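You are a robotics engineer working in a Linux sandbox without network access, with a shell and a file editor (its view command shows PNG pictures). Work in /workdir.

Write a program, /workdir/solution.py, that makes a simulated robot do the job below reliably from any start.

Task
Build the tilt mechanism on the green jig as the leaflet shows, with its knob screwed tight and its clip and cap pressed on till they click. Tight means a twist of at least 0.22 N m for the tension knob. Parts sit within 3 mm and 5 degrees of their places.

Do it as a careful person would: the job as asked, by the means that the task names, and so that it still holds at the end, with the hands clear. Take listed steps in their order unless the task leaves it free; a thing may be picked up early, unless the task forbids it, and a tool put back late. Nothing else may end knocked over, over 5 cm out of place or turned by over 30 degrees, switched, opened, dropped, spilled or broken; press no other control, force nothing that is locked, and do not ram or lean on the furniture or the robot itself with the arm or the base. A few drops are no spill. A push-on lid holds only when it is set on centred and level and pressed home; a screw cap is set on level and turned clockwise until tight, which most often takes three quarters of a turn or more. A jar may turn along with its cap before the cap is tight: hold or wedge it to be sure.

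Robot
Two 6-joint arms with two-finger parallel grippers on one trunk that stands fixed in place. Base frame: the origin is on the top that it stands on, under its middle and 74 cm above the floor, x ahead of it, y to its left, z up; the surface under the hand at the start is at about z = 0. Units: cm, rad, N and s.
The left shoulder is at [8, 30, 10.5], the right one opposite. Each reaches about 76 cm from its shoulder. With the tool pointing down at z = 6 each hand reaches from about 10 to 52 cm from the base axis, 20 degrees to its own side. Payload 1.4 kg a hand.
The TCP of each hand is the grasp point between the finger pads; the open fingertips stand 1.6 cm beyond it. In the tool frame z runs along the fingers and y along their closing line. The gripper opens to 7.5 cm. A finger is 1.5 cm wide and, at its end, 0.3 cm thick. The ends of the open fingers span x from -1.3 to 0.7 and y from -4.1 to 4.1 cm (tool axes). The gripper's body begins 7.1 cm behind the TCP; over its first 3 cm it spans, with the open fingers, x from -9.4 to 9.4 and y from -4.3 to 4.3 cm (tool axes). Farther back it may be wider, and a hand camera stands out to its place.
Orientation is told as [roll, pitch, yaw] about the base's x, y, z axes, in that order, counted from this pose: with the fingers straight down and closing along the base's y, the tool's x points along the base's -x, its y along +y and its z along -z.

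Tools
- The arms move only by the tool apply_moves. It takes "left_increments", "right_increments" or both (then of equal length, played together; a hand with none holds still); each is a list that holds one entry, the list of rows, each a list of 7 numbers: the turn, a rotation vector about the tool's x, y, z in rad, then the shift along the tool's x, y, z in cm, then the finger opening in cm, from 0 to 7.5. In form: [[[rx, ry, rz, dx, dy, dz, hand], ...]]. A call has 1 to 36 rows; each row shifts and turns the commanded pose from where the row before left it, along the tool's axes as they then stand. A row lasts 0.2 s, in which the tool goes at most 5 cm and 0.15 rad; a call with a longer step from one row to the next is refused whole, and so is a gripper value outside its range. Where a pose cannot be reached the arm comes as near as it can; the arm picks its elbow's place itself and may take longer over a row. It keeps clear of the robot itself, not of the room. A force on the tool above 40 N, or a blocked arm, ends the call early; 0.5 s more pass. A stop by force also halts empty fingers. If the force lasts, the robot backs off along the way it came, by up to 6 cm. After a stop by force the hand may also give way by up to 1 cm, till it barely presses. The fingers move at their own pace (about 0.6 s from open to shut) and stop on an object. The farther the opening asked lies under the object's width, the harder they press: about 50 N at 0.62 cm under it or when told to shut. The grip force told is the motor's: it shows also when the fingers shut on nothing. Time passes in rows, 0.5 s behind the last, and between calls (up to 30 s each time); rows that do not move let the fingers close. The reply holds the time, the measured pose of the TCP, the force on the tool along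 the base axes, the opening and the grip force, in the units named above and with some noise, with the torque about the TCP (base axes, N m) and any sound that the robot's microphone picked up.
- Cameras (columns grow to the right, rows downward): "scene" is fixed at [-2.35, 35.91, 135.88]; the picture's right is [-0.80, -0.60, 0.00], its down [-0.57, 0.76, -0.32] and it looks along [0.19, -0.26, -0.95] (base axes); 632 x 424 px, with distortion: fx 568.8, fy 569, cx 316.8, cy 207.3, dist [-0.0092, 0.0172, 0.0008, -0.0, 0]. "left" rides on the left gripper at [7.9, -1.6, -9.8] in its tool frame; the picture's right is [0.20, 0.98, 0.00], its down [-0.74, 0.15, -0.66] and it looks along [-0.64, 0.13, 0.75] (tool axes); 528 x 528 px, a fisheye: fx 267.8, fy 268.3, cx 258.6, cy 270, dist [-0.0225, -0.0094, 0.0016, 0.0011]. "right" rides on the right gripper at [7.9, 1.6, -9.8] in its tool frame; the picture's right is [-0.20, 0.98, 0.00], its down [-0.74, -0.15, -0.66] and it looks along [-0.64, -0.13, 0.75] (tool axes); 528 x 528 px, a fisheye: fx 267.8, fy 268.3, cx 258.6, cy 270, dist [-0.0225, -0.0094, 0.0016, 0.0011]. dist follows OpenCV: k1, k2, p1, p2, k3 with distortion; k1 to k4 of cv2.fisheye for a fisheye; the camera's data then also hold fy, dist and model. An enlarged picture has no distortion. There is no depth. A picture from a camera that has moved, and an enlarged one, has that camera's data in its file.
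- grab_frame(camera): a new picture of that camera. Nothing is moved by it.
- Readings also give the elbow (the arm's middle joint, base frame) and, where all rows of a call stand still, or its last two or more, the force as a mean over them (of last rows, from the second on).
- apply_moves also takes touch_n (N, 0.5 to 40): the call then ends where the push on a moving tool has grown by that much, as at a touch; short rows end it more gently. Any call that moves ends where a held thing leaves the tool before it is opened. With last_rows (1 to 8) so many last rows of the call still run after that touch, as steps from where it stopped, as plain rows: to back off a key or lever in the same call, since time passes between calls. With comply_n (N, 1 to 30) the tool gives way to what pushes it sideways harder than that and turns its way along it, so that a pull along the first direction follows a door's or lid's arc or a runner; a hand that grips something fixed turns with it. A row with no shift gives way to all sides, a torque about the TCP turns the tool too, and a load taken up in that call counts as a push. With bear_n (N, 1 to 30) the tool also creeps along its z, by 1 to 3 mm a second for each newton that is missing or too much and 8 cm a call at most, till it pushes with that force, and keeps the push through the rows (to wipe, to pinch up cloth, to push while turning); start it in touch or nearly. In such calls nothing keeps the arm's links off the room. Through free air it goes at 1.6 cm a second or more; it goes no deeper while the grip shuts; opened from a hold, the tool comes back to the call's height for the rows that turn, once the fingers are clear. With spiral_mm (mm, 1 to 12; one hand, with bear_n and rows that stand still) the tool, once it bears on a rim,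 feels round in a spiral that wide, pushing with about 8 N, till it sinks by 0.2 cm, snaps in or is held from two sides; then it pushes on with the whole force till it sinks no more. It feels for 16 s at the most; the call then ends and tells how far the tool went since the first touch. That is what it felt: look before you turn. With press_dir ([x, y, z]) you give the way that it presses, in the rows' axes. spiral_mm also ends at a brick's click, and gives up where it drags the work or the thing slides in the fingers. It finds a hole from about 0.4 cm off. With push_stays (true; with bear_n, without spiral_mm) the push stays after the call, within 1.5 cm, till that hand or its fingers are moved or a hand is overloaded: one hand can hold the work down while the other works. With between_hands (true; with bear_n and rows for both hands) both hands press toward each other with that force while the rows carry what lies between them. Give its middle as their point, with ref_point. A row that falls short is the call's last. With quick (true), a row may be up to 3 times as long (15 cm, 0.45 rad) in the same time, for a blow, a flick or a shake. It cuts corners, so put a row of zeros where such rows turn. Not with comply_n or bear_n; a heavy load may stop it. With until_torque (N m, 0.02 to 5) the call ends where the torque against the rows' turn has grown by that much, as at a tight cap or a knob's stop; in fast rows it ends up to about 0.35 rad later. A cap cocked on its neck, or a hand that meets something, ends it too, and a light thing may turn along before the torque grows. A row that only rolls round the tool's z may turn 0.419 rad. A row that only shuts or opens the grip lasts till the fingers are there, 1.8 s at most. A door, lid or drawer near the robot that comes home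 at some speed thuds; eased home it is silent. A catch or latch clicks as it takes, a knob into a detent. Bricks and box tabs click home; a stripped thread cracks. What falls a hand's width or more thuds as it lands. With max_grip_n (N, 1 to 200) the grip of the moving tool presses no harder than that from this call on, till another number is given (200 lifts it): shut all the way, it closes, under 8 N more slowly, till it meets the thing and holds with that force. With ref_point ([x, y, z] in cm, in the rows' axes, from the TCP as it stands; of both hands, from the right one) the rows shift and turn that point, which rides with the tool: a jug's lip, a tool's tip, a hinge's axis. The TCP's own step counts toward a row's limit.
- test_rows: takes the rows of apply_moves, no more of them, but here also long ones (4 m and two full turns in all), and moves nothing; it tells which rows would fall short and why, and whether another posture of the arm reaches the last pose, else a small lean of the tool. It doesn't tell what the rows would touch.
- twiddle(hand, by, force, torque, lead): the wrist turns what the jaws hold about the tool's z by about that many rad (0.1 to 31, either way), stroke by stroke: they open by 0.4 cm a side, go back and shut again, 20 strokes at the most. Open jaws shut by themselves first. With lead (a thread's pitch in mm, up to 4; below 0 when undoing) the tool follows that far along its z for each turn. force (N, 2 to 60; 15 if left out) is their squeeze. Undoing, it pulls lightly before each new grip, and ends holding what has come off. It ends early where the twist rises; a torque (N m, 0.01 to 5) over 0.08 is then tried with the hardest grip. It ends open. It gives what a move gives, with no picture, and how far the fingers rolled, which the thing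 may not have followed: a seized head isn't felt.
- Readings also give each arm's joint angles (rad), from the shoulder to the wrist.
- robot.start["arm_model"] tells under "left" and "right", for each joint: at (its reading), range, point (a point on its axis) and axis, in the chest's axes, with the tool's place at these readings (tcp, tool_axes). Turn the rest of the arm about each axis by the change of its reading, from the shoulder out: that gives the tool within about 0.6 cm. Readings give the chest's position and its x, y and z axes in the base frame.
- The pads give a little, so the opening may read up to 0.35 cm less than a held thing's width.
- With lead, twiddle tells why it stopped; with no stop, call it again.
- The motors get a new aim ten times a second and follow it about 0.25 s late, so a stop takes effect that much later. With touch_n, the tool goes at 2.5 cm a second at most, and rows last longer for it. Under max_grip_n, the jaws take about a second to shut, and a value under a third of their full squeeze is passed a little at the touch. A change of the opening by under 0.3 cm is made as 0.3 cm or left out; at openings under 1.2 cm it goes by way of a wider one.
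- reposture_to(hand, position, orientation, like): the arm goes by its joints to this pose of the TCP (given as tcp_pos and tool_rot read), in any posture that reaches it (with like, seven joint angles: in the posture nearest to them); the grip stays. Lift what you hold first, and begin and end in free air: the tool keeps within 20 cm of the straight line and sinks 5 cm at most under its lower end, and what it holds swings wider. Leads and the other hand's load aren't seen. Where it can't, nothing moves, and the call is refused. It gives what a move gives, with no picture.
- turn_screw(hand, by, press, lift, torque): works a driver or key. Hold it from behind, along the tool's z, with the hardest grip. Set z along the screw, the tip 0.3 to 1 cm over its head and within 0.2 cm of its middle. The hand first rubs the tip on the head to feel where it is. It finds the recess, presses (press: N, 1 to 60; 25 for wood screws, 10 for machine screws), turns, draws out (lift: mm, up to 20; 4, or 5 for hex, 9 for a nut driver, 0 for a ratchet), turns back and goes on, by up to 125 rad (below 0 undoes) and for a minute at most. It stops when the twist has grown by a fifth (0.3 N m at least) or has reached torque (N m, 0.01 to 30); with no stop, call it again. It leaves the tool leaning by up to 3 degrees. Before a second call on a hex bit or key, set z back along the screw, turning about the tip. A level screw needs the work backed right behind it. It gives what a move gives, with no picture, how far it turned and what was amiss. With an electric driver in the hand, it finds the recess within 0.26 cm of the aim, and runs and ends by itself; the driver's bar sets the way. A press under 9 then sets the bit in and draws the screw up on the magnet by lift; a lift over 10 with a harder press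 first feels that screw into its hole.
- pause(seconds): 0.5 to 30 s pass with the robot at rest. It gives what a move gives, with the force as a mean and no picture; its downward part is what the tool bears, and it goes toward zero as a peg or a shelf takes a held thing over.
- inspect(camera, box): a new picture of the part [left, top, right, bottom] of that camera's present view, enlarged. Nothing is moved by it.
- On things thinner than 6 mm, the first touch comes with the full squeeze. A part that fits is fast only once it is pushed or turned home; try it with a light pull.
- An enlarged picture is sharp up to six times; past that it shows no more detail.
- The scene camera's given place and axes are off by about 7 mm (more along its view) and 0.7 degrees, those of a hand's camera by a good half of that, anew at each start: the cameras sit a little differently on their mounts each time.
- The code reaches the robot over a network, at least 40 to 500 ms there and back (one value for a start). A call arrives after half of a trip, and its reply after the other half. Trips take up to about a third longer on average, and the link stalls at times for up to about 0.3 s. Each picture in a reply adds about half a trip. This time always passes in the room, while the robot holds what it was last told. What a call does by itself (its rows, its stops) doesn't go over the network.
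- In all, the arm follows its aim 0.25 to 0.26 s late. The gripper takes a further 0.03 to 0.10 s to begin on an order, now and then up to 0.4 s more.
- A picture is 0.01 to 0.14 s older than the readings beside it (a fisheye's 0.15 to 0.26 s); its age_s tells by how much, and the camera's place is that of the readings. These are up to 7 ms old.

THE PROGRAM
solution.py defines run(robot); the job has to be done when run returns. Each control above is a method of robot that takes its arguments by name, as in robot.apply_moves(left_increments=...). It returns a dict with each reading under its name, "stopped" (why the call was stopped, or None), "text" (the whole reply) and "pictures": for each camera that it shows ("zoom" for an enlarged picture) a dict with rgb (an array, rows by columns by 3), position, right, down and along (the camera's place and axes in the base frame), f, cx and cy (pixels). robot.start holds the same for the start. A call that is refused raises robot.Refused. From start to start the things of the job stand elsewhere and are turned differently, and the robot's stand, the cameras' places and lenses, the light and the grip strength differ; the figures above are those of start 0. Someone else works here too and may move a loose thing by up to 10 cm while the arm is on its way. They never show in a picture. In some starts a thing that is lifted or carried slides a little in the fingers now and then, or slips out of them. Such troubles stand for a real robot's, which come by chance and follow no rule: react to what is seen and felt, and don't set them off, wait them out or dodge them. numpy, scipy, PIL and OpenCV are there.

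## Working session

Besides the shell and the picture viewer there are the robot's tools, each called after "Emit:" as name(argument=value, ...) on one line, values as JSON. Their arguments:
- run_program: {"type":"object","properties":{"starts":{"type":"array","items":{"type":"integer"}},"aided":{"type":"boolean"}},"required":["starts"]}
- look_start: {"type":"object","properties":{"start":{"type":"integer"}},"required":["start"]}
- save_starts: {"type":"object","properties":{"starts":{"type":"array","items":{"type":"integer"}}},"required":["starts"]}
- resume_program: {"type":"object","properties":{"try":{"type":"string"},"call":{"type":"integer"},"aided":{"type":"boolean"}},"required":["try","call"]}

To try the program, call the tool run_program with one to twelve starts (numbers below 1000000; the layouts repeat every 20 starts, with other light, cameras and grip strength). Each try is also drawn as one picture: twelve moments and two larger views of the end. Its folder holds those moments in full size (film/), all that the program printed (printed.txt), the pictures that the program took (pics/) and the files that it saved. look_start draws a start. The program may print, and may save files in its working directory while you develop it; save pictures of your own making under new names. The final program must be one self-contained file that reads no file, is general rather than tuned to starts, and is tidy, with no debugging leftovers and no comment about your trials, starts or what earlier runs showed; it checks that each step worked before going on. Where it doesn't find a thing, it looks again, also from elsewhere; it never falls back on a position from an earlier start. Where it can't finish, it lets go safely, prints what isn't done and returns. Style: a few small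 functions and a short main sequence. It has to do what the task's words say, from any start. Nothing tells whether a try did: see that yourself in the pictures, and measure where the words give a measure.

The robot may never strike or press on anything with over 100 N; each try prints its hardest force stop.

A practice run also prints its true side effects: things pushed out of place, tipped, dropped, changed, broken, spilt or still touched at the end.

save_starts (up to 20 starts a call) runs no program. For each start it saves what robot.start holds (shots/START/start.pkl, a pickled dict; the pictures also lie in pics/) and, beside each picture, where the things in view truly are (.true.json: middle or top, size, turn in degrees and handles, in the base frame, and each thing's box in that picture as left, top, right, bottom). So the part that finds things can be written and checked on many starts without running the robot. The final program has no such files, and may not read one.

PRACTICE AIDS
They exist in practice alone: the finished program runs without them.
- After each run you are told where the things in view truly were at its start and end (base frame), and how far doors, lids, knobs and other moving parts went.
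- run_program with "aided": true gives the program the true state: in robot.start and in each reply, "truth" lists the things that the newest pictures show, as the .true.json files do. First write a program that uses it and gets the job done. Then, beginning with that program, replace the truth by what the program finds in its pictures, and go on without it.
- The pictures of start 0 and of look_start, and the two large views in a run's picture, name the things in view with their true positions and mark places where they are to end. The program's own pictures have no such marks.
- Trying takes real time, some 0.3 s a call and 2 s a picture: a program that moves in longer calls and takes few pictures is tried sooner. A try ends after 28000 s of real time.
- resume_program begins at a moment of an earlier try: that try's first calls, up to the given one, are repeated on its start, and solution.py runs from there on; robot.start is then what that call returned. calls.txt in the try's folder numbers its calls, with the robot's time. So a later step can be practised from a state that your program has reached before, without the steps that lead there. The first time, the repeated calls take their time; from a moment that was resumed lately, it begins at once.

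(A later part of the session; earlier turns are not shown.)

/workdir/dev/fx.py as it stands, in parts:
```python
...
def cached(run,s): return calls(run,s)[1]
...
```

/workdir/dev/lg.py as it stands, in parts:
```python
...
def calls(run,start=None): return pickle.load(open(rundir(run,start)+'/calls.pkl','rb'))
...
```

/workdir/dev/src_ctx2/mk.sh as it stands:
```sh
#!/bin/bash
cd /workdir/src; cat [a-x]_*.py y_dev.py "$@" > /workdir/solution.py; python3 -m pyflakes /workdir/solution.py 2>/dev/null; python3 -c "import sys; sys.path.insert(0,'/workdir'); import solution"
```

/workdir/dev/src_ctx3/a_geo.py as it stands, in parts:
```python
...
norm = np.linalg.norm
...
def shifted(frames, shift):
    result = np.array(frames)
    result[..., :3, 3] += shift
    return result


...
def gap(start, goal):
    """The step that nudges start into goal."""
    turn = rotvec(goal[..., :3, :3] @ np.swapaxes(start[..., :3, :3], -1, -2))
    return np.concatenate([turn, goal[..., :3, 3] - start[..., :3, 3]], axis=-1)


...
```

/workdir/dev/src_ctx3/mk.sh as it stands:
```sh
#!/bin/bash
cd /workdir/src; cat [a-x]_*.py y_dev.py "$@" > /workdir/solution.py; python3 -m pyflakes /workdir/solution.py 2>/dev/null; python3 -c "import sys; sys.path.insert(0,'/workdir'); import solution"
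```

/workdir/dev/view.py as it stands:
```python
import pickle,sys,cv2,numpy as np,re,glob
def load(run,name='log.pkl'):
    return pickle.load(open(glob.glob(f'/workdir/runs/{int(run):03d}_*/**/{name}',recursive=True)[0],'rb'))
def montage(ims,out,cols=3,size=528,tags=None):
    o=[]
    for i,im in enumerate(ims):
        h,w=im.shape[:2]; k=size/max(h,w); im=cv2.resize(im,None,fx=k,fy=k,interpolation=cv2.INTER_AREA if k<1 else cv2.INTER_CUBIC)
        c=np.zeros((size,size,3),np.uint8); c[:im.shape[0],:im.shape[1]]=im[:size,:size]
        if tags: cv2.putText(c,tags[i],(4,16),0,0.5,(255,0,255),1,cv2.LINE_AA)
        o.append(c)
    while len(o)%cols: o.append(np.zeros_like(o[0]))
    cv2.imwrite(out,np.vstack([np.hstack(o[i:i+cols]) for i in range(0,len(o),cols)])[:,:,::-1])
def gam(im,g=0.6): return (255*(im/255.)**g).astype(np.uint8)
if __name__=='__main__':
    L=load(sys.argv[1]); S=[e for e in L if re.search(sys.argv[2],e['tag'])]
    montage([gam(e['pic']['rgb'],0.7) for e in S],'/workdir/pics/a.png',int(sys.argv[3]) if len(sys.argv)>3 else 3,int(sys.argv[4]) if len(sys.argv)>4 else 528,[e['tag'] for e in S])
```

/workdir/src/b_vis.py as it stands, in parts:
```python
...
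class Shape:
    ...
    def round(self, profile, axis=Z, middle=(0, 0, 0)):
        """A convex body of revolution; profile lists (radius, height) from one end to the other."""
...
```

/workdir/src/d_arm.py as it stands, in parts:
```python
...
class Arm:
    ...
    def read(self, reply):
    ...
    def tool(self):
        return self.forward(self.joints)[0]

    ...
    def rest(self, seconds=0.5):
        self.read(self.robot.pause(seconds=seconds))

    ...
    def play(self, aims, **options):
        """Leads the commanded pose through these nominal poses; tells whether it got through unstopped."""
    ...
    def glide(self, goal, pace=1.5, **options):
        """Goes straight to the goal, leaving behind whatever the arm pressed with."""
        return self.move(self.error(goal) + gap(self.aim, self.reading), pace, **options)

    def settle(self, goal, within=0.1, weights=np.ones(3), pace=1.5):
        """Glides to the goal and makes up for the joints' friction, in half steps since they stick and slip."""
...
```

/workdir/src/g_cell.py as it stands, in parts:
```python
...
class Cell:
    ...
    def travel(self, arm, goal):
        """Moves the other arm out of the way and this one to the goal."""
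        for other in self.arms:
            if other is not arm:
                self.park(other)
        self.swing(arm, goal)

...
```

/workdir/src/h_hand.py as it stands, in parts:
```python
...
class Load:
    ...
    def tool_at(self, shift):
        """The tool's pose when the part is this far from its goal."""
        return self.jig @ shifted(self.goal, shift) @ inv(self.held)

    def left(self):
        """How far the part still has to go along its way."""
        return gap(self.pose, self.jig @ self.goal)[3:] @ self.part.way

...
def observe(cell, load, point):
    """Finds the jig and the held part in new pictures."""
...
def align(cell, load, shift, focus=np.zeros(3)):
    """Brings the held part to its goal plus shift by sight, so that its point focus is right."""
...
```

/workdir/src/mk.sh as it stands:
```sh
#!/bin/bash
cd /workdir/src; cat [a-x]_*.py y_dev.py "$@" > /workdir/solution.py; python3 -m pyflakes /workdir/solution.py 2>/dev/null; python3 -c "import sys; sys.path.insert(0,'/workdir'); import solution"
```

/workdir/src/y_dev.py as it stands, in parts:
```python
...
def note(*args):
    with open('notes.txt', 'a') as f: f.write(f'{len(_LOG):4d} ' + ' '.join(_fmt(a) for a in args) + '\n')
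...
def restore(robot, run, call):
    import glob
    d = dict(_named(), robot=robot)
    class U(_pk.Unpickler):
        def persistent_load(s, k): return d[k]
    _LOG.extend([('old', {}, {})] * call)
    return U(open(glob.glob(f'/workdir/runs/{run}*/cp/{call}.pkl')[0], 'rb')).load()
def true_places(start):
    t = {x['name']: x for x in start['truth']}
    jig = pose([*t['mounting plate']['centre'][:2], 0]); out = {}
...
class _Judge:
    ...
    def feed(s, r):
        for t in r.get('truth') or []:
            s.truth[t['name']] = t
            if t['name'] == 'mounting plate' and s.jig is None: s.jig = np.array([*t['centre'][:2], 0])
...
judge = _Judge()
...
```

View /workdir/pics/a.png

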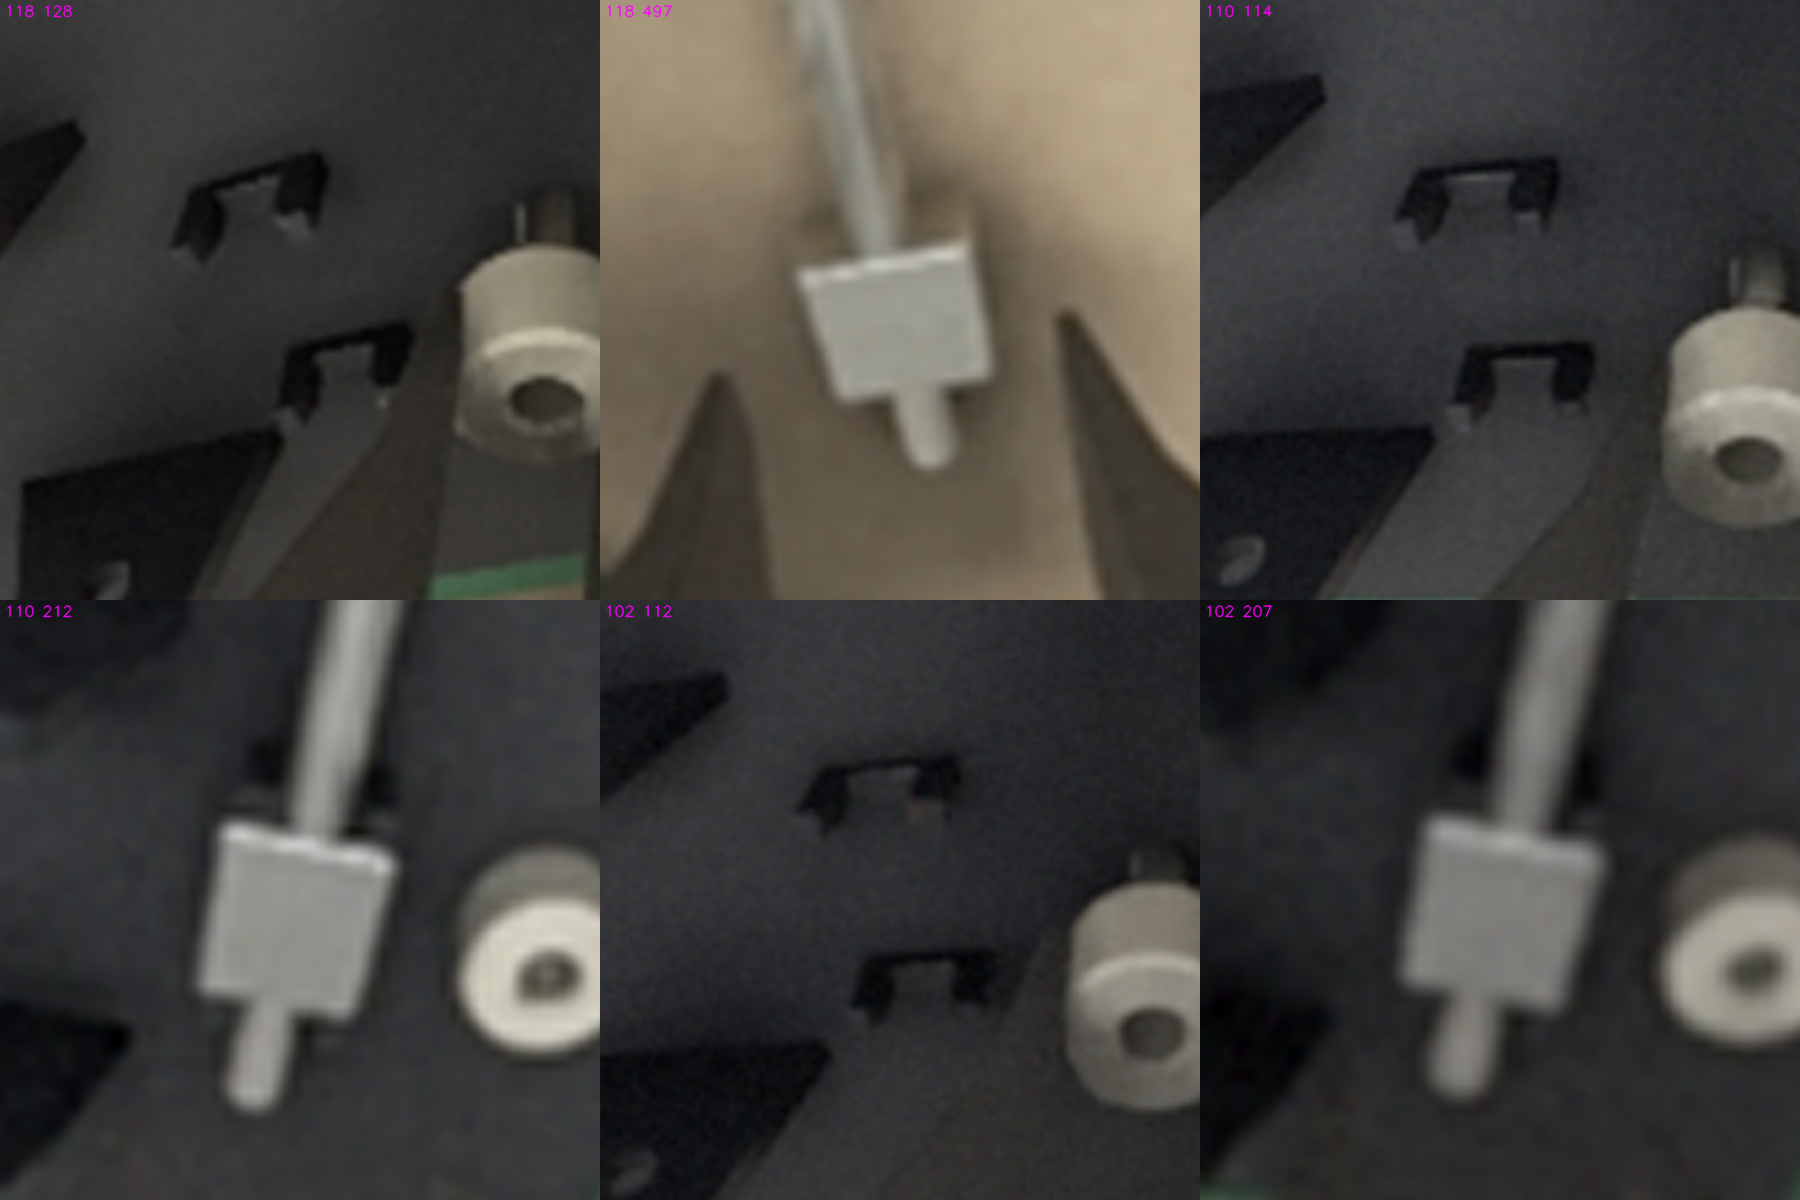

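```bash
cd /workdir/src; python3 - <<'E'
s=open('y_dev.py').read()
s=s.replace("""    _LOG.extend([('old', {}, {})] * call)
""","""    _LOG.extend([('old', {}, {})] * call)
    robot.start = _pk.load(open(glob.glob(f'/workdir/runs/{run}*/calls.pkl')[0], 'rb'))[0]
    judge.jig = None; judge.feed(robot.start)
""")
open('y_dev.py','w').write(s)
E
cat > z_res.py <<'E'

def spiral(load, mm, force):
    arm = load.arm
    way = arm.tool[:3, :3].T @ load.part.way
    before = arm.tool
    r = arm.robot.apply_moves(**{arm.name + "_increments": [[[0] * 6 + [arm.grip]] * 4]}, bear_n=force, spiral_mm=mm, press_dir=way.round(3).tolist())
    arm.read(r)
    note("SPIRAL", gap(before, arm.tool), load.left(), arm.force, gap(arm.reading, arm.aim), r['time'], judge(load.part))
    arm.aim = arm.reading
    arm.play([arm.aim]); arm.rest()
    note("after", gap(before, arm.tool), load.left(), arm.force, judge(load.part))

def job(robot):
    cell, = restore(robot, '020_start118', 199)
    load = cell.load; arm = load.arm; part = load.part
    cell.travel(arm, load.tool_at(part.before(1.3)))
    arm.glide(load.tool_at(part.before(0.8)), 1.0)
    align(cell, load, part.before(0.35))
    for off in ((0, 0, 0), (0.15, 0.2, 0), (-0.55, -0.25, 0), (-0.2, 0.35, 0)):
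        arm.settle(load.tool_at(part.before(0.35) + off), 0.07)
        note("start", gap(load.tool_at(0 * Z), arm.tool), arm.reply['time'], judge(part))
        spiral(load, 5, 9)
        observe(cell, load, np.array([0, 4., 2]))
        arm.glide(shifted(arm.tool, (load.left() - norm(part.before(1.0))) * part.way), 0.7)
E
./mk.sh z_res.py
```

```text
(no output)
```

Emit:
resume_program(try="020_start118", call=199, aided=true)

```text
start 118: the program ran to its end; ended at 398 s after 70 calls; force stops 0; side effects: tm lever is still touched; picture: runs/021_start118/film.png
truly, at the start (base frame, cm): rubber stop middle [22.6, 0.0, 0.7], turned -137.0 degrees; height lever middle [48.6, 32.3, 0.7], turned 87.0 degrees; rocker housing middle [40.3, 42.0, 2.6], turned 158.0 degrees; pivot pin middle [42.9, -20.4, 2.6], turned -113.0 degrees; spring cup middle [24.1, -15.9, 0.6], turned -103.0 degrees; tension spring middle [66.0, -23.6, 2.0], turned -166.0 degrees; thrust disc middle [47.0, -33.8, 0.5], turned 15.0 degrees; pin clip middle [41.1, -24.9, 3.8], turned -113.0 degrees; tension knob middle [15.9, -40.0, 1.5], turned 10.0 degrees; knob cap middle [43.3, 15.5, 0.9], turned 27.0 degrees; pin rest middle [42.1, -22.7, 1.4], turned -113.0 degrees; mounting plate middle [41.4, -2.0, 6.6], turned -90.0 degrees; stock box middle [69.9, 45.0, 4.5], turned -87.0 degrees; stock box middle [68.9, -48.0, 5.0], turned -92.0 degrees; tilt mechanism leaflet middle [64.2, 2.0, 13.3], turned -95.0 degrees
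truly, at the end (base frame, cm): rubber stop middle [41.3, 5.4, 2.0], turned -104.0 degrees; height lever middle [35.1, 1.7, 3.4], turned -90.0 degrees; rocker housing middle [40.3, 42.0, 2.6], turned 158.0 degrees; pivot pin middle [42.9, -20.4, 2.6], turned -113.0 degrees; tension spring middle [66.0, -23.6, 2.0], turned -166.0 degrees; thrust disc middle [47.0, -33.8, 0.5], turned 15.0 degrees; pin clip middle [41.1, -24.9, 3.8], turned -113.0 degrees; tension knob middle [15.9, -40.0, 1.5], turned 10.0 degrees; knob cap middle [43.3, 15.5, 0.9], turned 27.0 degrees; mounting plate middle [41.4, -2.0, 6.6], turned -90.0 degrees; tilt mechanism leaflet middle [64.2, 2.0, 13.3], turned -95.0 degrees; pin rest middle [42.1, -22.7, 1.4], turned -113.0 degrees
```

```bash
cd /workdir; cut -c1-330 runs/021_start118/notes.txt
```

```text
 204    jig 0.93 249.75 [0.35 -0.01 0.26 -0.20 0.17 -0.04]
 204    refit 0.56 168.04 [0.07 -0.23 -0.05 -0.01 -0.01 -0.01] slid 0.68 208.15 [0.27 0.12 0.20 0.20 -0.02 -0.30] TAKEN
 204 align miss [-0.33 -0.04 0.52]
 211    jig 0.90 111.63 [0.62 0.09 0.24 -0.16 0.10 -0.07]
 211    refit 0.67 206.31 [0.09 0.03 0.02 0.01 -0.00 -0.00] slid 0.67 202.42 [0.60 0.40 -0.06 0.11 0.01 -0.12] 
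 211 align miss [-0.04 0.12 0.04]
 216    jig 0.89 156.90 [0.47 -0.01 -0.06 -0.10 0.04 -0.08]
 216    refit 0.67 205.13 [0.09 0.05 0.01 0.01 -0.00 -0.00] slid 0.66 202.01 [0.53 0.35 -0.06 0.09 0.01 -0.11] 
 216 align miss [-0.08 0.07 0.00]
 223 start [0.13 -0.09 -0.05 0.01 0.06 1.88] 300.40 TRUE [-5.10 4.00 3.70] yaw -90.0 tilt 2
 224    >> apply_moves the right tool went since the first touch: [0.13, -0.15, 0.04]
 224 SPIRAL [1.99 0.47 -0.33 0.19 -0.43 -0.57] 1.31 [1.80 5.10 9.00] [-1.91 -0.11 -0.22 0.06 0.25 0.61] 317.90 TRUE [-5.00 3.90 3.30] yaw -90.0 tilt 3
 226 after [1.99 0.48 -0.33 0.22 -0.46 -0.57] 1.31 [1.30 4.60 9.10] TRUE [-5.00 3.90 3.30] yaw -90.0 tilt 3
 229    jig 0.89 135.00 [0.11 0.09 -0.02 -0.10 -0.16 -0.24]
 229    refit 0.66 205.51 [0.13 0.03 0.10 0.01 0.01 -0.01] slid 0.69 212.97 [0.53 0.26 0.02 0.04 0.01 -0.05] 
 238 start [0.52 0.65 0.09 -0.00 0.45 1.60] 331.10 TRUE [-5.10 4.10 3.30] yaw -90.0 tilt 1
 239    >> apply_moves the right tool went since the first touch: [0.17, -0.14, 0.05]
 239 SPIRAL [3.38 -0.51 -0.27 0.24 -0.45 -0.08] 1.53 [2.20 4.70 9.60] [-0.70 0.97 -0.01 -0.57 1.45 0.63] 348.50 TRUE [-4.90 4.10 3.30] yaw -90.0 tilt 4
 241 after [3.27 -0.56 -0.29 0.25 -0.49 -0.08] 1.52 [3.30 3.10 7.20] TRUE [-4.90 4.00 3.20] yaw -90.0 tilt 4
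 244    jig 0.94 143.72 [0.05 0.20 0.00 -0.17 -0.14 -0.28]
 244    refit 0.67 206.69 [0.11 -0.02 0.07 0.01 0.00 -0.02] slid 0.69 210.29 [0.58 0.37 0.02 0.10 0.01 -0.13] 
 253 start [0.02 0.01 0.06 -0.54 -0.17 1.50] 361.80 TRUE [-5.60 3.50 3.00] yaw -90.0 tilt 1
 254    >> apply_moves the right tool went since the first touch: [0.0, 0.46, -0.89] | stopped in row 4 (right hand): it sank and bears again, or is held from two sides; the commanded pose is now the measured one
 254 SPIRAL [0.72 -0.33 -0.01 0.05 0.40 -1.14] 0.36 [4.00 4.20 4.50] [2.50 1.09 -0.00 -0.39 0.46 2.03] 365.40 TRUE [-5.60 3.90 2.10] yaw -90.0 tilt 1
 256 after [0.72 -0.33 -0.01 0.05 0.41 -1.15] 0.35 [2.70 3.40 3.20] TRUE [-5.60 3.90 2.10] yaw -90.0 tilt 1
 259    jig 0.91 400.51 [0.39 0.07 0.27 -0.28 0.16 -0.14]
 259    refit 0.67 194.54 [0.03 1.13 -0.04 0.01 0.00 -0.01] slid 0.70 203.92 [0.19 1.67 0.07 0.06 0.00 -0.06] 
 262 start [0.10 -0.07 0.13 -0.24 0.37 1.72] 373.30 TRUE [-5.50 4.30 3.50] yaw -90.0 tilt 1
 263    >> apply_moves the right tool went since the first touch: [0.05, -0.04, 0.02]
 263 SPIRAL [0.39 -2.49 0.14 -0.20 -0.28 -1.62] 0.09 [5.10 1.50 8.90] [-0.66 2.43 -0.20 0.28 0.22 1.61] 391.60 TRUE [-5.40 4.00 2.00] yaw -90.0 tilt 1
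 265 after [0.39 -2.49 0.14 -0.20 -0.28 -1.62] 0.09 [4.70 0.90 8.10] TRUE [-5.40 4.00 2.00] yaw -90.0 tilt 1
 268    jig 0.92 137.67 [0.27 0.47 0.34 -0.46 0.22 -0.26]
 268    refit 0.50 144.88 [0.02 0.65 -0.14 0.02 -0.00 -0.02] slid 0.63 178.15 [0.29 2.83 -0.10 0.27 0.01 -0.25] TAKEN
 269 real time 212.83 cpu 3.84
```

```bash
cd /workdir; awk '$1>=228 && $1<=420' runs/020_start110/notes.txt | grep -v "jig 0\." | cut -c1-170 | head -120; cd dev; python3 - <<'E'
from fx import *
L=cached(20,110); jig=None; out=[]
for i,(n,kw,r) in enumerate(L[:400]):
    for t in r.get('truth') or []:
        if t['name']=='mounting plate' and jig is None: jig=np.array([*t['centre'][:2],0])
        if i>=228 and t['name']=='rocker housing' and n=='apply_moves' and i<290: out.append(f"{i+1} {(np.array(t['centre'])-jig).round(1)} {t['yaw']:.0f} t{t['tilt']} {t['foot_top_z']}")
print(' | '.join(out))
E
```

```text
 228    refit 0.83 300.72 [0.13 -0.30 -0.11 0.08 0.03 0.01] slid 0.83 302.88 [-0.01 -0.37 -0.19 0.07 0.05 0.03] 
 228 CHECKPOINT rocker housing held
 233    refit 0.70 333.92 [-0.27 -0.02 -0.08 0.02 0.02 -0.00] slid 0.71 344.87 [-0.31 0.01 -0.37 -0.05 0.03 0.06] 
 233 align miss [-0.47 0.34 -0.00]
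 242    refit 0.71 344.39 [-0.09 -0.16 -0.03 -0.01 0.01 -0.01] slid 0.71 346.92 [-0.13 -0.18 -0.04 -0.01 0.01 -0.01] 
 242 align miss [-0.02 0.06 0.10]
 242    push 6.75 lag 0.00 off [0.02 -0.47 -0.11 0.01 0.07 6.75] [-3.60 0.80 -5.70] 3.66
 243    push 6.34 lag 0.09 off [0.03 -0.32 -0.14 -0.04 0.03 6.34] [6.70 -1.40 3.70] 3.66
 244    push 6.20 lag 0.33 off [-0.41 -0.51 -0.09 -0.09 0.03 6.13] [3.10 2.00 6.40] 3.66
 245    push 6.08 lag 0.43 off [-0.41 -0.52 -0.09 -0.15 0.10 6.01] [2.00 0.90 6.70] 3.66
 246    push 6.00 lag 0.34 off [-0.48 -0.28 -0.28 -0.10 0.09 5.92] [2.60 2.60 6.50] 3.66
 247    push 5.88 lag 0.42 off [-0.49 -0.44 -0.24 -0.15 0.14 5.79] [3.00 3.10 8.10] 3.66
 248    push 5.14 lag -0.13 off [0.51 -0.16 -0.24 -0.05 0.15 5.23] [4.80 -1.60 -0.80] 3.66
 249    push 4.74 lag -0.02 off [0.52 0.00 -0.28 -0.08 0.14 4.84] [4.50 -1.30 -1.10] 3.66
 250    push 4.20 lag -0.06 off [0.51 -0.16 -0.24 -0.08 0.16 4.30] [5.70 -2.20 -1.10] 3.66
 251    push 3.66 lag -0.10 off [0.51 -0.15 -0.24 -0.05 0.15 3.75] [5.80 -2.60 -1.60] 3.66
 252    push 3.46 lag 0.14 off [0.15 -0.20 -0.32 -0.11 0.13 3.49] [4.60 -0.20 2.60] 3.66
 253    push 3.33 lag 0.35 off [-0.24 -0.20 -0.24 -0.16 0.14 3.29] [2.40 2.20 6.30] 3.66
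 254    push 3.23 lag 0.45 off [-0.24 -0.20 -0.24 -0.19 0.15 3.19] [2.30 1.80 8.70] 3.66
 255    push 3.20 lag 0.45 off [-0.06 -0.55 -0.39 -0.20 0.15 3.19] [-4.70 4.10 1.40] 3.66
 256    push 3.20 lag 0.45 off [-0.07 -0.71 -0.53 -0.18 0.14 3.19] [-4.90 5.90 0.60] 3.66
 257    push 3.20 lag 0.44 off [-0.14 -0.47 -0.55 -0.16 0.16 3.18] [-6.10 4.70 0.30] 3.66
 258    push 3.17 lag 0.39 off [-0.22 -0.55 -0.83 -0.12 0.19 3.13] [3.40 2.00 7.40] 3.66
 259    push 3.14 lag 0.51 off [-0.30 -0.63 -0.83 -0.14 0.18 3.09] [3.10 2.30 8.90] 3.66
 260    push 3.13 lag 0.50 off [-0.26 -0.51 -0.62 -0.16 0.19 3.08] [2.90 3.60 8.20] 3.66
 261    push 3.04 lag 0.49 off [0.17 -0.63 -0.60 -0.14 0.14 3.07] [2.20 1.40 9.40] 3.66
 262    push 3.09 lag 0.52 off [0.09 -0.71 -0.03 -0.18 0.21 3.10] [-4.70 2.90 1.90] 3.66
 267    refit 0.34 163.47 [-0.17 -0.38 0.14 -0.05 -0.00 0.00] slid 0.46 222.25 [0.43 -1.13 -0.25 -0.24 0.00 -0.10] TAKEN
 267 align miss [-0.25 0.41 0.19]
 275    refit 0.51 246.04 [0.09 -0.43 -0.07 -0.07 -0.01 -0.03] slid 0.62 297.27 [-0.32 -2.35 0.14 -0.16 -0.01 -0.22] TAKEN
 275 align miss [0.10 -0.08 0.25]
 281    refit 0.62 296.35 [0.04 -0.08 -0.02 -0.01 -0.00 -0.02] slid 0.81 385.43 [0.52 -0.42 -0.14 -0.05 -0.02 -0.12] TAKEN
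 281 align miss [-0.01 -0.10 0.08]
 281    push 6.73 lag 0.00 off [-0.96 0.04 0.08 0.02 -0.01 6.56] [3.20 -1.60 -1.00] 3.66
 282    push 6.42 lag 0.16 off [-1.11 0.04 0.16 -0.01 0.09 6.22] [4.60 -2.50 1.90] 3.66
 283    push 6.30 lag 0.35 off [-1.56 -0.07 -0.02 -0.06 -0.06 6.02] [-6.40 3.50 -3.10] 3.66
 284    push 6.29 lag 0.50 off [-1.79 -0.07 0.04 -0.02 -0.11 5.97] [4.60 -0.30 7.80] 3.66
 285    push 6.24 lag 0.39 off [-2.16 -0.27 -0.06 0.04 -0.25 5.85] [2.70 0.30 5.80] 3.66
 286    push 6.19 lag 0.50 off [-2.16 -0.27 -0.06 0.04 -0.26 5.80] [1.20 1.10 6.00] 3.66
 287    push 6.22 lag 0.52 off [-2.19 -0.22 -0.07 0.17 -0.31 5.82] [0.00 0.20 2.50] 3.66
 288    push 6.20 lag 0.46 off [-2.40 -0.51 0.11 0.08 -0.32 5.76] [0.40 -0.10 1.30] 3.66
 289    push 6.17 lag 0.41 off [-2.52 -0.38 -0.05 0.09 -0.37 5.71] [-5.00 4.20 -0.20] 3.66
 290    push 6.19 lag 0.40 off [-2.71 -0.42 -0.09 0.09 -0.41 5.70] [-4.70 4.20 -2.10] 3.66
 291    push 6.16 lag 0.52 off [-2.71 -0.42 -0.09 0.08 -0.41 5.67] [3.90 0.80 6.20] 3.66
 292    push 6.16 lag 0.53 off [-2.63 -0.26 -0.10 0.10 -0.43 5.68] [2.40 0.40 4.70] 3.66
 293    push 6.14 lag 0.51 off [-2.67 -0.23 -0.01 0.11 -0.40 5.66] [3.10 -0.60 6.80] 3.66
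 294    push 6.11 lag 0.46 off [-2.78 -0.11 0.00 0.10 -0.39 5.61] [3.80 -0.90 6.90] 3.66
 295    push 6.09 lag 0.51 off [-2.36 -0.39 0.21 0.10 -0.38 5.66] [-5.90 2.90 -1.20] 3.66
 300    refit 0.66 308.04 [-0.42 -1.22 0.16 -0.11 0.01 -0.05] slid 0.79 373.02 [-0.07 -1.86 0.10 -0.17 -0.01 -0.18] TAKEN
 300 align miss [-0.09 0.12 0.37]
 305    refit 0.79 374.90 [0.02 0.06 -0.01 -0.00 -0.00 0.00] slid 0.80 380.73 [-0.00 -0.01 0.04 -0.00 -0.01 0.00] 
 305 align miss [0.03 0.02 0.01]
 305    push 6.66 lag 0.00 off [0.01 -0.17 -0.22 0.07 0.02 6.66] [-4.10 1.90 -6.50] 3.66
 306    push 6.02 lag -0.12 off [0.22 0.19 -0.19 -0.01 0.08 6.06] [6.30 -2.50 -0.90] 3.66
 307    push 5.52 lag -0.12 off [0.22 0.19 -0.13 -0.03 0.09 5.56] [6.40 -3.10 -0.70] 3.66
 308    push 5.05 lag -0.11 off [0.14 0.11 -0.24 -0.06 0.07 5.08] [5.80 -2.70 -1.20] 3.66
 309    push 4.66 lag 0.01 off [0.22 0.19 -0.19 -0.04 0.08 4.70] [5.40 -3.10 -0.40] 3.66
 310    push 4.12 lag -0.05 off [0.14 0.11 -0.13 -0.05 0.09 4.15] [6.20 -2.60 -1.60] 3.66
 311    push 3.85 lag 0.15 off [0.01 -0.09 -0.12 -0.04 0.10 3.85] [4.60 -3.20 2.50] 3.66
 312    push 3.74 lag 0.37 off [-0.39 -0.24 -0.16 -0.14 0.06 3.67] [5.00 -1.10 5.70] 3.66
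 313    push 3.69 lag 0.50 off [-0.39 -0.09 -0.19 -0.13 0.03 3.62] [3.30 0.90 7.10] 3.66
 314    push 3.65 lag 0.39 off [-0.75 -0.04 -0.14 -0.14 0.08 3.51] [5.00 1.60 6.70] 3.66
 315    push 3.59 lag 0.50 off [-0.71 -0.16 -0.12 -0.16 0.08 3.46] [3.80 2.50 8.10] 3.66
 316    push 3.55 lag 0.49 off [-0.58 0.11 -0.14 -0.13 0.11 3.45] [2.60 1.70 6.40] 3.66
 317    push 3.54 lag 0.48 off [-0.56 -0.25 -0.07 -0.14 0.12 3.44] [-6.10 4.80 -0.10] 3.66
 318    push 3.47 lag 0.39 off [-0.63 -0.09 -0.11 -0.13 0.16 3.35] [-4.20 4.70 -0.50] 3.66
 319    push 3.45 lag 0.53 off [-0.63 -0.09 -0.11 -0.13 0.17 3.33] [0.90 1.80 5.10] 3.66
 320    push 3.35 lag 0.44 off [-0.60 -0.29 -0.19 -0.17 0.16 3.24] [-6.50 6.00 2.20] 3.66
 321    push 3.31 lag 0.40 off [-0.58 -0.04 -0.40 -0.13 0.17 3.20] [-0.20 4.40 3.50] 3.66
 322    push 3.27 lag 0.52 off [-0.55 -0.09 -0.39 -0.17 0.17 3.17] [-4.80 6.30 2.10] 3.66
 323    push 3.19 lag 0.44 off [-0.50 0.03 -0.34 -0.19 0.23 3.09] [5.00 -0.10 9.00] 3.66
 324    push 3.18 lag 0.51 off [-0.11 0.03 -0.27 -0.20 0.18 3.16] [4.50 1.50 7.80] 3.66
 325    push 3.17 lag 0.47 off [-0.22 0.15 0.14 -0.24 0.20 3.13] [-5.30 3.30 2.70] 3.66
 330    refit 0.34 156.69 [-0.00 0.45 -0.13 0.02 -0.01 0.01] slid 0.49 230.70 [0.17 -1.30 -0.03 -0.28 0.01 -0.04] TAKEN
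 330 align miss [-0.19 0.21 0.12]
 340    refit 0.54 256.23 [-0.05 -0.25 0.01 -0.01 0.01 -0.03] slid 0.65 304.72 [-0.59 -2.42 -0.00 -0.10 0.01 -0.28] TAKEN
 340 align miss [-0.06 -0.11 0.27]
 346    refit 0.65 305.87 [-0.07 0.04 0.02 0.00 0.00 0.01] slid 0.80 375.87 [0.47 -0.42 -0.08 -0.04 -0.02 -0.13] TAKEN
 346 align miss [-0.05 -0.12 0.20]
 356    refit 0.78 364.10 [0.08 0.12 -0.06 0.00 0.00 0.00] slid 0.77 360.49 [0.09 0.13 -0.07 0.00 0.00 0.00] 
 356 align miss [-0.02 0.09 0.01]
 356    push 6.66 lag 0.00 off [-0.16 0.26 0.03 0.00 0.09 6.64] [-2.70 1.60 -6.20] 3.66
 357    push 6.51 lag 0.36 off [-0.07 0.50 0.01 0.00 0.13 6.49] [1.60 0.30 -1.50] 3.66
 358    push 6.14 lag 0.19 off [-0.03 0.70 0.11 0.02 0.17 6.13] [5.90 -3.10 -0.30] 3.66
 359    push 5.66 lag 0.08 off [0.01 0.66 0.00 0.00 0.12 5.66] [6.50 -3.50 -0.80] 3.66
 360    push 5.17 lag 0.08 off [0.14 0.86 -0.00 0.02 0.06 5.19] [9.20 -4.20 1.40] 3.66
 361    push 4.69 lag 0.07 off [0.14 0.70 0.01 0.00 0.07 4.71] [6.10 -3.60 -0.30] 3.66
 362    push 4.34 lag 0.20 off [0.14 0.70 0.01 -0.03 0.08 4.37] [5.80 -2.90 -0.70] 3.66
 363    push 3.98 lag 0.17 off [0.05 0.62 -0.04 -0.03 0.13 3.99] [8.90 -4.50 -0.10] 3.66
 364    push 3.63 lag 0.20 off [0.05 0.62 0.13 -0.00 0.14 3.64] [6.40 -2.80 -0.60] 3.66
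 365    push 3.20 lag 0.12 off [0.05 0.62 0.01 -0.02 0.14 3.21] [6.50 -4.30 -1.70] 3.66
 366    push 2.85 lag 0.22 off [0.13 0.70 0.24 0.03 0.19 2.88] [6.80 -3.10 -1.00] 3.66
 367    push 2.49 lag 0.20 off [0.18 0.66 0.14 0.09 0.10 2.52] [4.70 -2.00 -1.30] 3.66
 368    push 2.15 lag 0.21 off [0.17 0.66 0.14 -0.02 0.16 2.19] [7.50 -3.90 -0.60] 3.66
 369    push 1.86 lag 0.25 off [0.14 0.70 0.01 -0.05 0.12 1.89] [6.40 -3.40 -2.40] 3.66
 370    push 1.57 lag 0.25 off [0.05 0.62 0.13 0.03 0.12 1.58] [4.90 -3.30 -1.60] 3.66
 371    push 1.20 lag 0.18 off [0.06 0.62 0.01 0.02 0.06 1.21] [3.60 -0.50 -1.70] 3.66
 372    push 0.79 lag 0.15 off [0.14 0.70 0.01 -0.06 0.13 0.82] [6.70 -2.80 -2.70] 3.66
 373    push 0.51 lag 0.25 off [0.05 0.62 0.01 -0.05 0.07 0.52] [8.00 -4.30 -1.70] 3.66
 374    push 0.17 lag 0.23 off [0.14 0.70 0.01 -0.01 0.04 0.19] [5.60 -2.60 -2.30] 3.66
 375    push -0.22 lag 0.15 off [0.05 0.62 0.07 0.00 0.10 -0.20] [5.00 -2.80 -2.30] 3.66
 378    refit 0.71 340.62 [-0.31 -0.00 0.29 0.04 -0.01 0.01] slid 0.72 347.94 [-0.42 -0.15 0.35 0.04 -0.01 0.01] 
 378 align miss [-0.07 0.15 -0.11]
 388    refit 0.70 333.71 [-0.09 -0.08 0.02 -0.01 0.00 0.01] slid 0.70 332.82 [-0.10 -0.09 0.03 -0.01 0.00 0.01] 
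 388 align miss [-0.06 0.09 0.04]
 388    push 2.92 lag 0.00 off [0.12 -0.58 -0.03 -0.06 0.07 2.94] [-4.70 2.30 -5.30] 3.66
 389    push 2.50 lag 0.06 off [0.04 -0.50 -0.05 -0.06 0.09 2.50] [-0.30 -0.60 -2.00] 3.66
 390    push 2.14 lag 0.22 off [0.21 -0.34 -0.05 -0.02 0.10 2.17] [-0.50 0.40 -1.90] 3.66
 391    push 1.59 lag -0.01 off [0.13 -0.42 -0.05 -0.05 0.12 1.61] [3.60 -2.10 -2.20] 3.66
 392    push 1.16 lag 0.06 off [0.13 -0.42 -0.05 -0.05 0.10 1.18] [1.30 -0.50 -1.80] 3.66
 393    push 0.63 lag -0.00 off [0.04 -0.50 -0.05 -0.04 0.09 0.63] [2.70 -1.30 -1.30] 3.66
 394    push 0.16 lag 0.03 off [0.04 -0.50 -0.16 -0.07 0.08 0.16] [1.70 -1.30 -0.40] 3.66
 395    push 0.01 lag 0.34 off [-0.19 -0.26 -0.22 -0.10 0.05 -0.03] [0.60 0.10 3.40] 3.66
 395    press 0.00 0.51 lag 0.10 off [0.00 0.00 0.00 0.00 0.00 0.00] [0.60 0.10 3.40] 3.66
 396    press 0.10 0.51 lag 0.30 off [-0.13 -0.28 0.02 -0.03 0.01 -0.10] [-2.50 3.10 7.20] 3.66
 397    press 0.13 0.51 lag 0.56 off [-0.22 -0.52 0.04 -0.06 0.03 -0.13] [3.20 -0.90 13.40] 3.66
 401    refit 0.78 306.10 [0.05 -0.16 0.05 -0.02 -0.00 -0.00] slid 0.79 308.46 [0.15 -0.10 0.05 -0.01 -0.01 -0.01] 
 401 FED rocker housing 0.08 False [-0.35 -0.74 -0.18 -0.01 0.05 0.08] TRUE [0.10 0.00 5.40] yaw -90.0 tilt 0
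 406 sight rocker housing 0.91 [0.06 -0.54 0.37 0.25 0.31 0.11] 2.59
 406 CONFIRM rocker housing 0.91 [0.06 -0.54 0.37 0.25 0.31 0.11] TRUE [0.10 0.00 5.40] yaw -90.0 tilt 0
229 [-0.4  0.2 15.9] -90 t2 [13.0, 18.8] | 230 [-0.3  0.2 15.3] -90 t2 [12.4, 18.2] | 234 [-0.2  0.  14.8] -90 t1 [12.0, 17.6] | 235 [-0.1  0.1 14.9] -90 t1 [12.2, 17.7] | 236 [-0.1  0.1 14.9] -90 t1 [12.1, 17.6] | 237 [ 0.   0.1 14.8] -90 t1 [12.1, 17.5] | 238 [ 0.1  0.  15.1] -90 t0 [12.4, 17.7] | 239 [ 0.1  0.  15.1] -90 t0 [12.4, 17.7] | 243 [ 0.1  0.  14.7] -90 t0 [12.0, 17.3] | 244 [ 0.1  0.  14.6] -90 t1 [11.9, 17.3] | 245 [ 0.   0.1 14.5] -90 t1 [11.7, 17.3] | 246 [ 0.1  0.1 14.5] -90 t2 [11.6, 17.3] | 247 [ 0.   0.1 14.4] -90 t3 [11.4, 17.4] | 248 [ 0.1  0.1 13.6] -90 t1 [10.8, 16.4] | 249 [ 0.1  0.1 13.2] -90 t1 [10.4, 16.0] | 250 [ 0.1  0.1 12.7] -90 t1 [9.9, 15.5] | 251 [ 0.1  0.1 12.1] -90 t1 [9.3, 14.9] | 252 [ 0.1  0.1 11.9] -90 t2 [9.1, 14.8] | 253 [ 0.   0.1 11.9] -90 t2 [8.9, 14.9] | 254 [ 0.   0.2 11.8] -90 t3 [8.7, 14.9] | 255 [ 0.   0.2 11.8] -91 t4 [8.7, 15.0] | 256 [ 0.   0.2 11.8] -91 t4 [8.6, 15.0] | 257 [ 0.   0.2 11.8] -91 t4 [8.6, 15.0] | 258 [ 0.1  0.2 11.8] -91 t4 [8.6, 15.0] | 259 [ 0.1  0.2 11.8] -91 t4 [8.6, 15.0] | 260 [ 0.1  0.2 11.8] -91 t4 [8.6, 15.0] | 261 [ 0.1  0.1 11.8] -91 t4 [8.5, 15.0] | 262 [ 0.   0.1 11.8] -90 t4 [8.5, 15.0] | 263 [-0.2  0.4 15.9] -91 t3 [12.9, 18.9] | 264 [-0.1  0.3 15.3] -91 t2 [12.4, 18.3] | 268 [-0.2  0.3 14.9] -91 t2 [12.1, 17.8] | 269 [-0.2  0.1 14.9] -91 t1 [12.1, 17.7] | 270 [ 0.1  0.  14.9] -90 t2 [12.0, 17.8] | 271 [ 0.2 -0.1 15.3] -90 t2 [12.3, 18.2] | 272 [ 0.2 -0.1 15.2] -90 t2 [12.3, 18.1] | 276 [ 0.1 -0.1 15.1] -90 t2 [12.3, 18.0] | 277 [ 0.2 -0.2 15.1] -90 t1 [12.3, 17.8] | 278 [ 0.1 -0.2 15. ] -90 t1 [12.2, 17.7] | 282 [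 0.  -0.1 14.6] -90 t1 [11.9, 17.4] | 283 [ 0.1 -0.2 14.5] -90 t2 [11.7, 17.4] | 284 [ 0.1 -0.3 14.5] -90 t2 [11.6, 17.4] | 285 [ 0.2 -0.4 14.5] -90 t2 [11.5, 17.5] | 286 [ 0.1 -0.4 14.5] -90 t3 [11.4, 17.5] | 287 [ 0.2 -0.6 14.5] -90 t3 [11.4, 17.5] | 288 [ 0.2 -0.6 14.4] -90 t3 [11.3, 17.5] | 289 [ 0.2 -0.6 14.4] -90 t3 [11.3, 17.5] | 290 [ 0.2 -0.6 14.4] -90 t4 [11.2, 17.6]
```

```bash
cd /workdir; grep -h " plan " runs/020_start110/notes.txt runs/020_start102/notes.txt | cut -c1-150; awk '$1>=228 && $1<=330' runs/020_start102/notes.txt | grep -v "jig 0\." | cut -c1-150 | head -50
```

```text
  91 plan rubber stop 0.18 left 2.20 0.52 0.15 [0.00 7.40 1.30]
 134 plan height lever 3.57 left 1.97 -0.23 0.25 [-10.00 20.00 0.00]
 167 plan height lever 1.32 left 1.97 -1.57 0.15 [0.00 4.02 1.30]
 212 plan rocker housing 0.43 left 3.73 0.92 0.35 [0.00 -6.20 2.80]
 406 plan pivot pin 1.57 right 1.80 -0.39 0.45 [-3.30 -0.47 4.00]
 480 plan pin clip 2.76 right 2.37 -0.33 0.65 [3.85 -0.47 1.30]
 539 plan spring cup 1.23 right 4.20 -0.27 0.45 [0.00 -6.20 5.38]
 545 plan spring cup 1.25 right 4.20 -0.27 0.45 [0.00 -6.20 5.38]
 598 plan tension spring 1.10 left 3.40 -1.32 0.35 [0.00 -6.20 5.68]
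 672 plan thrust disc 0.95 left 3.80 -0.79 0.35 [0.00 -6.20 9.68]
 720 plan tension knob 0.47 right 4.99 0.53 0.45 [0.00 -6.20 10.58]
 889 plan knob cap 1.53 left 3.20 -0.27 0.45 [0.00 -6.20 12.80]
  91 plan rubber stop 0.05 left 2.20 -0.25 0.05 [0.00 7.40 1.30]
 132 plan height lever 3.38 left 1.97 1.00 0.15 [-18.00 4.00 0.00]
 156 plan height lever 1.38 left 1.97 0.79 0.15 [0.00 4.02 1.30]
 207 plan rocker housing 0.44 left 3.73 0.64 0.35 [0.00 -6.20 2.80]
 213 plan rocker housing 0.43 left 3.73 0.90 0.35 [0.00 -6.20 2.80]
 363 plan pivot pin 16.74 right 1.80 -0.22 0.45 [-3.30 -0.47 4.00]
 418 plan pin clip 0.92 left 2.37 -1.34 0.25 [3.85 -0.47 1.30]
 426 plan pin clip 1.05 left 2.37 -0.20 0.25 [3.85 -0.47 1.30]
 476 plan spring cup 1.14 left 4.20 -0.52 0.45 [0.00 -6.20 5.38]
 487 plan spring cup 1.14 left 4.20 -0.52 0.45 [0.00 -6.20 5.38]
 500 plan spring cup 1.14 left 4.20 -0.52 0.45 [0.00 -6.20 5.38]
 513 plan spring cup 1.14 left 4.20 -0.52 0.45 [0.00 -6.20 5.38]
 526 plan spring cup 1.14 left 4.20 -0.52 0.45 [0.00 -6.20 5.38]
 539 plan spring cup 1.14 left 4.20 -0.52 0.45 [0.00 -6.20 5.38]
 553 plan spring cup 1.14 left 4.20 -0.52 0.45 [0.00 -6.20 5.38]
 566 plan spring cup 1.14 left 4.20 -0.52 0.45 [0.00 -6.20 5.38]
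 578 plan spring cup 1.14 left 4.20 -0.52 0.45 [0.00 -6.20 5.38]
 591 plan spring cup 1.14 left 4.20 -0.52 0.45 [0.00 -6.20 5.38]
 603 plan spring cup 1.14 left 4.20 -0.52 0.45 [0.00 -6.20 5.38]
 615 plan spring cup 1.14 left 4.20 -0.52 0.45 [0.00 -6.20 5.38]
 629 plan spring cup 1.14 left 4.20 -0.52 0.45 [0.00 -6.20 5.38]
 641 plan spring cup 1.14 left 4.20 -0.52 0.45 [0.00 -6.20 5.38]
 653 plan spring cup 1.14 left 4.20 -0.52 0.45 [0.00 -6.20 5.38]
 665 plan spring cup 1.14 left 4.20 -0.52 0.45 [0.00 -6.20 5.38]
 678 plan spring cup 1.14 left 4.20 -0.52 0.45 [0.00 -6.20 5.38]
 690 plan spring cup 1.14 left 4.20 -0.52 0.45 [0.00 -6.20 5.38]
 229    refit 0.82 284.65 [0.07 -0.57 0.25 -0.03 0.00 -0.03] slid 0.83 286.70 [0.10 -0.69 0.30 -0.03 0.00 -0.05] 
 229 CHECKPOINT rocker housing held
 234    refit 0.79 368.53 [-0.01 0.06 -0.19 -0.01 0.00 -0.04] slid 0.79 370.84 [-0.00 0.09 -0.21 -0.01 0.00 -0.04] 
 234 align miss [-0.55 0.55 0.41]
 242    refit 0.78 366.04 [0.00 0.02 -0.03 -0.00 0.00 -0.00] slid 0.78 366.97 [-0.01 0.02 -0.03 -0.00 0.01 -0.00] 
 242 align miss [0.11 0.05 -0.24]
 252    refit 0.78 370.59 [-0.05 0.02 -0.02 -0.00 0.00 0.00] slid 0.78 370.64 [-0.07 0.00 -0.02 -0.00 0.00 0.00] 
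 252 align miss [0.03 0.01 0.09]
 252    push 6.74 lag 0.00 off [0.03 -0.23 0.06 0.03 0.03 6.74] [2.60 -2.10 -2.00] 3.65
 253    push 6.38 lag 0.13 off [-0.06 -0.24 -0.07 -0.03 -0.02 6.37] [4.70 -2.80 1.50] 3.65
 254    push 6.30 lag 0.38 off [-0.57 -0.37 -0.16 -0.09 -0.06 6.19] [4.00 2.10 6.00] 3.65
 255    push 6.23 lag 0.46 off [-0.69 -0.34 -0.15 -0.09 -0.05 6.10] [-0.40 3.30 5.00] 3.65
 256    push 6.22 lag 0.45 off [-0.70 -0.26 -0.34 -0.07 -0.05 6.09] [3.20 1.10 6.00] 3.65
 257    push 6.22 lag 0.46 off [-0.63 -0.26 -0.43 -0.09 -0.05 6.10] [0.70 3.40 5.30] 3.65
 258    push 6.18 lag 0.44 off [-0.50 -0.29 -0.28 -0.08 -0.01 6.08] [-6.30 3.90 -1.30] 3.65
 259    push 6.17 lag 0.40 off [-0.70 -0.49 -0.28 -0.10 -0.01 6.04] [-5.10 4.80 0.40] 3.65
 260    push 6.12 lag 0.36 off [-0.62 -0.18 -0.22 -0.10 0.00 6.01] [-6.50 7.20 -0.10] 3.65
 261    push 6.06 lag 0.49 off [-0.62 -0.18 -0.22 -0.12 0.00 5.95] [1.70 2.00 7.30] 3.65
 262    push 5.95 lag 0.37 off [-0.64 0.13 -0.53 -0.08 0.06 5.83] [3.00 2.90 5.90] 3.65
 263    push 5.82 lag 0.43 off [-0.56 0.05 -0.55 -0.14 0.06 5.71] [3.30 3.60 6.60] 3.65
 264    push 5.79 lag 0.42 off [-0.49 -0.02 -0.63 -0.14 0.08 5.70] [3.60 2.70 6.20] 3.65
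 265    push 5.06 lag -0.11 off [0.67 0.14 -0.28 -0.07 0.20 5.18] [6.50 -3.00 0.10] 3.65
 266    push 4.67 lag 0.00 off [0.68 0.14 -0.28 -0.09 0.17 4.79] [4.10 -1.60 -1.30] 3.65
 267    push 4.13 lag -0.04 off [0.68 0.22 -0.30 -0.06 0.15 4.25] [7.00 -3.50 0.40] 3.65
 268    push 3.66 lag -0.02 off [0.60 0.30 -0.33 -0.08 0.15 3.77] [5.70 -1.80 -0.90] 3.65
 269    push 3.40 lag 0.13 off [0.12 0.20 -0.37 -0.14 0.11 3.43] [3.80 -1.30 1.20] 3.65
 270    push 3.27 lag 0.38 off [-0.07 0.15 -0.40 -0.20 0.07 3.25] [2.70 1.50 6.40] 3.65
 271    push 3.19 lag 0.45 off [-0.19 0.27 -0.35 -0.18 0.12 3.16] [1.90 2.60 8.10] 3.65
 272    push 3.13 lag 0.42 off [-0.08 -0.15 -0.49 -0.20 0.14 3.12] [-6.10 4.70 1.40] 3.65
 277    refit 0.34 159.76 [-0.12 -0.73 0.14 -0.09 -0.00 -0.01] slid 0.57 263.79 [-0.26 -2.68 0.23 -0.28 0.00 -0.15] TAKEN
 277 align miss [-0.11 0.41 0.40]
 286    refit 0.61 290.17 [-0.06 -0.63 -0.04 -0.05 -0.00 -0.10] slid 0.65 308.37 [-0.03 -1.39 0.13 -0.05 -0.03 -0.28] 
 286 align miss [-0.01 -0.07 0.01]
 286    push 6.66 lag 0.00 off [-0.37 -0.51 0.16 -0.03 -0.02 6.59] [2.90 -2.00 -1.60] 3.65
 287    push 6.28 lag 0.09 off [-0.53 -0.67 0.17 -0.16 0.03 6.18] [6.40 -2.50 3.40] 3.65
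 288    push 6.16 lag 0.35 off [-1.08 -0.85 0.15 -0.14 -0.09 5.97] [3.40 -1.60 4.30] 3.65
 289    push 6.12 lag 0.45 off [-1.43 -0.90 0.08 -0.16 -0.20 5.86] [2.50 -1.00 5.80] 3.65
 290    push 6.14 lag 0.43 off [-1.63 -0.94 0.05 -0.14 -0.23 5.84] [2.90 -0.10 6.10] 3.65
 291    push 6.13 lag 0.42 off [-1.70 -1.18 -0.03 -0.05 -0.39 5.82] [3.70 -1.10 5.30] 3.65
 292    push 6.12 lag 0.38 off [-1.85 -1.19 0.23 -0.04 -0.35 5.78] [-1.50 0.90 0.50] 3.65
 293    push 6.09 lag 0.48 off [-2.09 -1.04 0.14 -0.08 -0.38 5.71] [1.40 0.10 6.60] 3.65
 294    push 6.11 lag 0.50 off [-2.09 -1.20 0.18 -0.06 -0.35 5.72] [-5.00 3.60 -2.40] 3.65
 295    push 6.10 lag 0.41 off [-2.53 -1.10 0.17 -0.03 -0.43 5.63] [-4.70 3.40 -2.20] 3.65
 296    push 6.10 lag 0.45 off [-2.30 -1.00 -0.08 -0.00 -0.47 5.67] [3.50 0.00 3.40] 3.65
 297    push 6.07 lag 0.44 off [-2.22 -0.92 -0.02 0.02 -0.52 5.66] [4.50 -1.50 5.20] 3.65
 298    push 6.08 lag 0.43 off [-2.33 -1.12 -0.00 0.03 -0.53 5.65] [3.70 -1.60 6.10] 3.65
 299    push 6.09 lag 0.51 off [-1.95 -1.46 0.38 0.04 -0.44 5.72] [-6.10 3.40 -2.30] 3.65
 304    refit 0.61 285.89 [-0.05 -0.54 0.00 -0.05 0.00 -0.06] slid 0.65 306.74 [-0.05 -1.20 0.18 -0.05 -0.02 -0.21] 
 304 align miss [-0.17 0.18 0.30]
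 311    refit 0.60 287.11 [-0.03 -0.13 0.01 -0.01 -0.00 -0.03] slid 0.64 301.29 [-0.02 -0.65 0.17 -0.01 -0.03 -0.15] 
```

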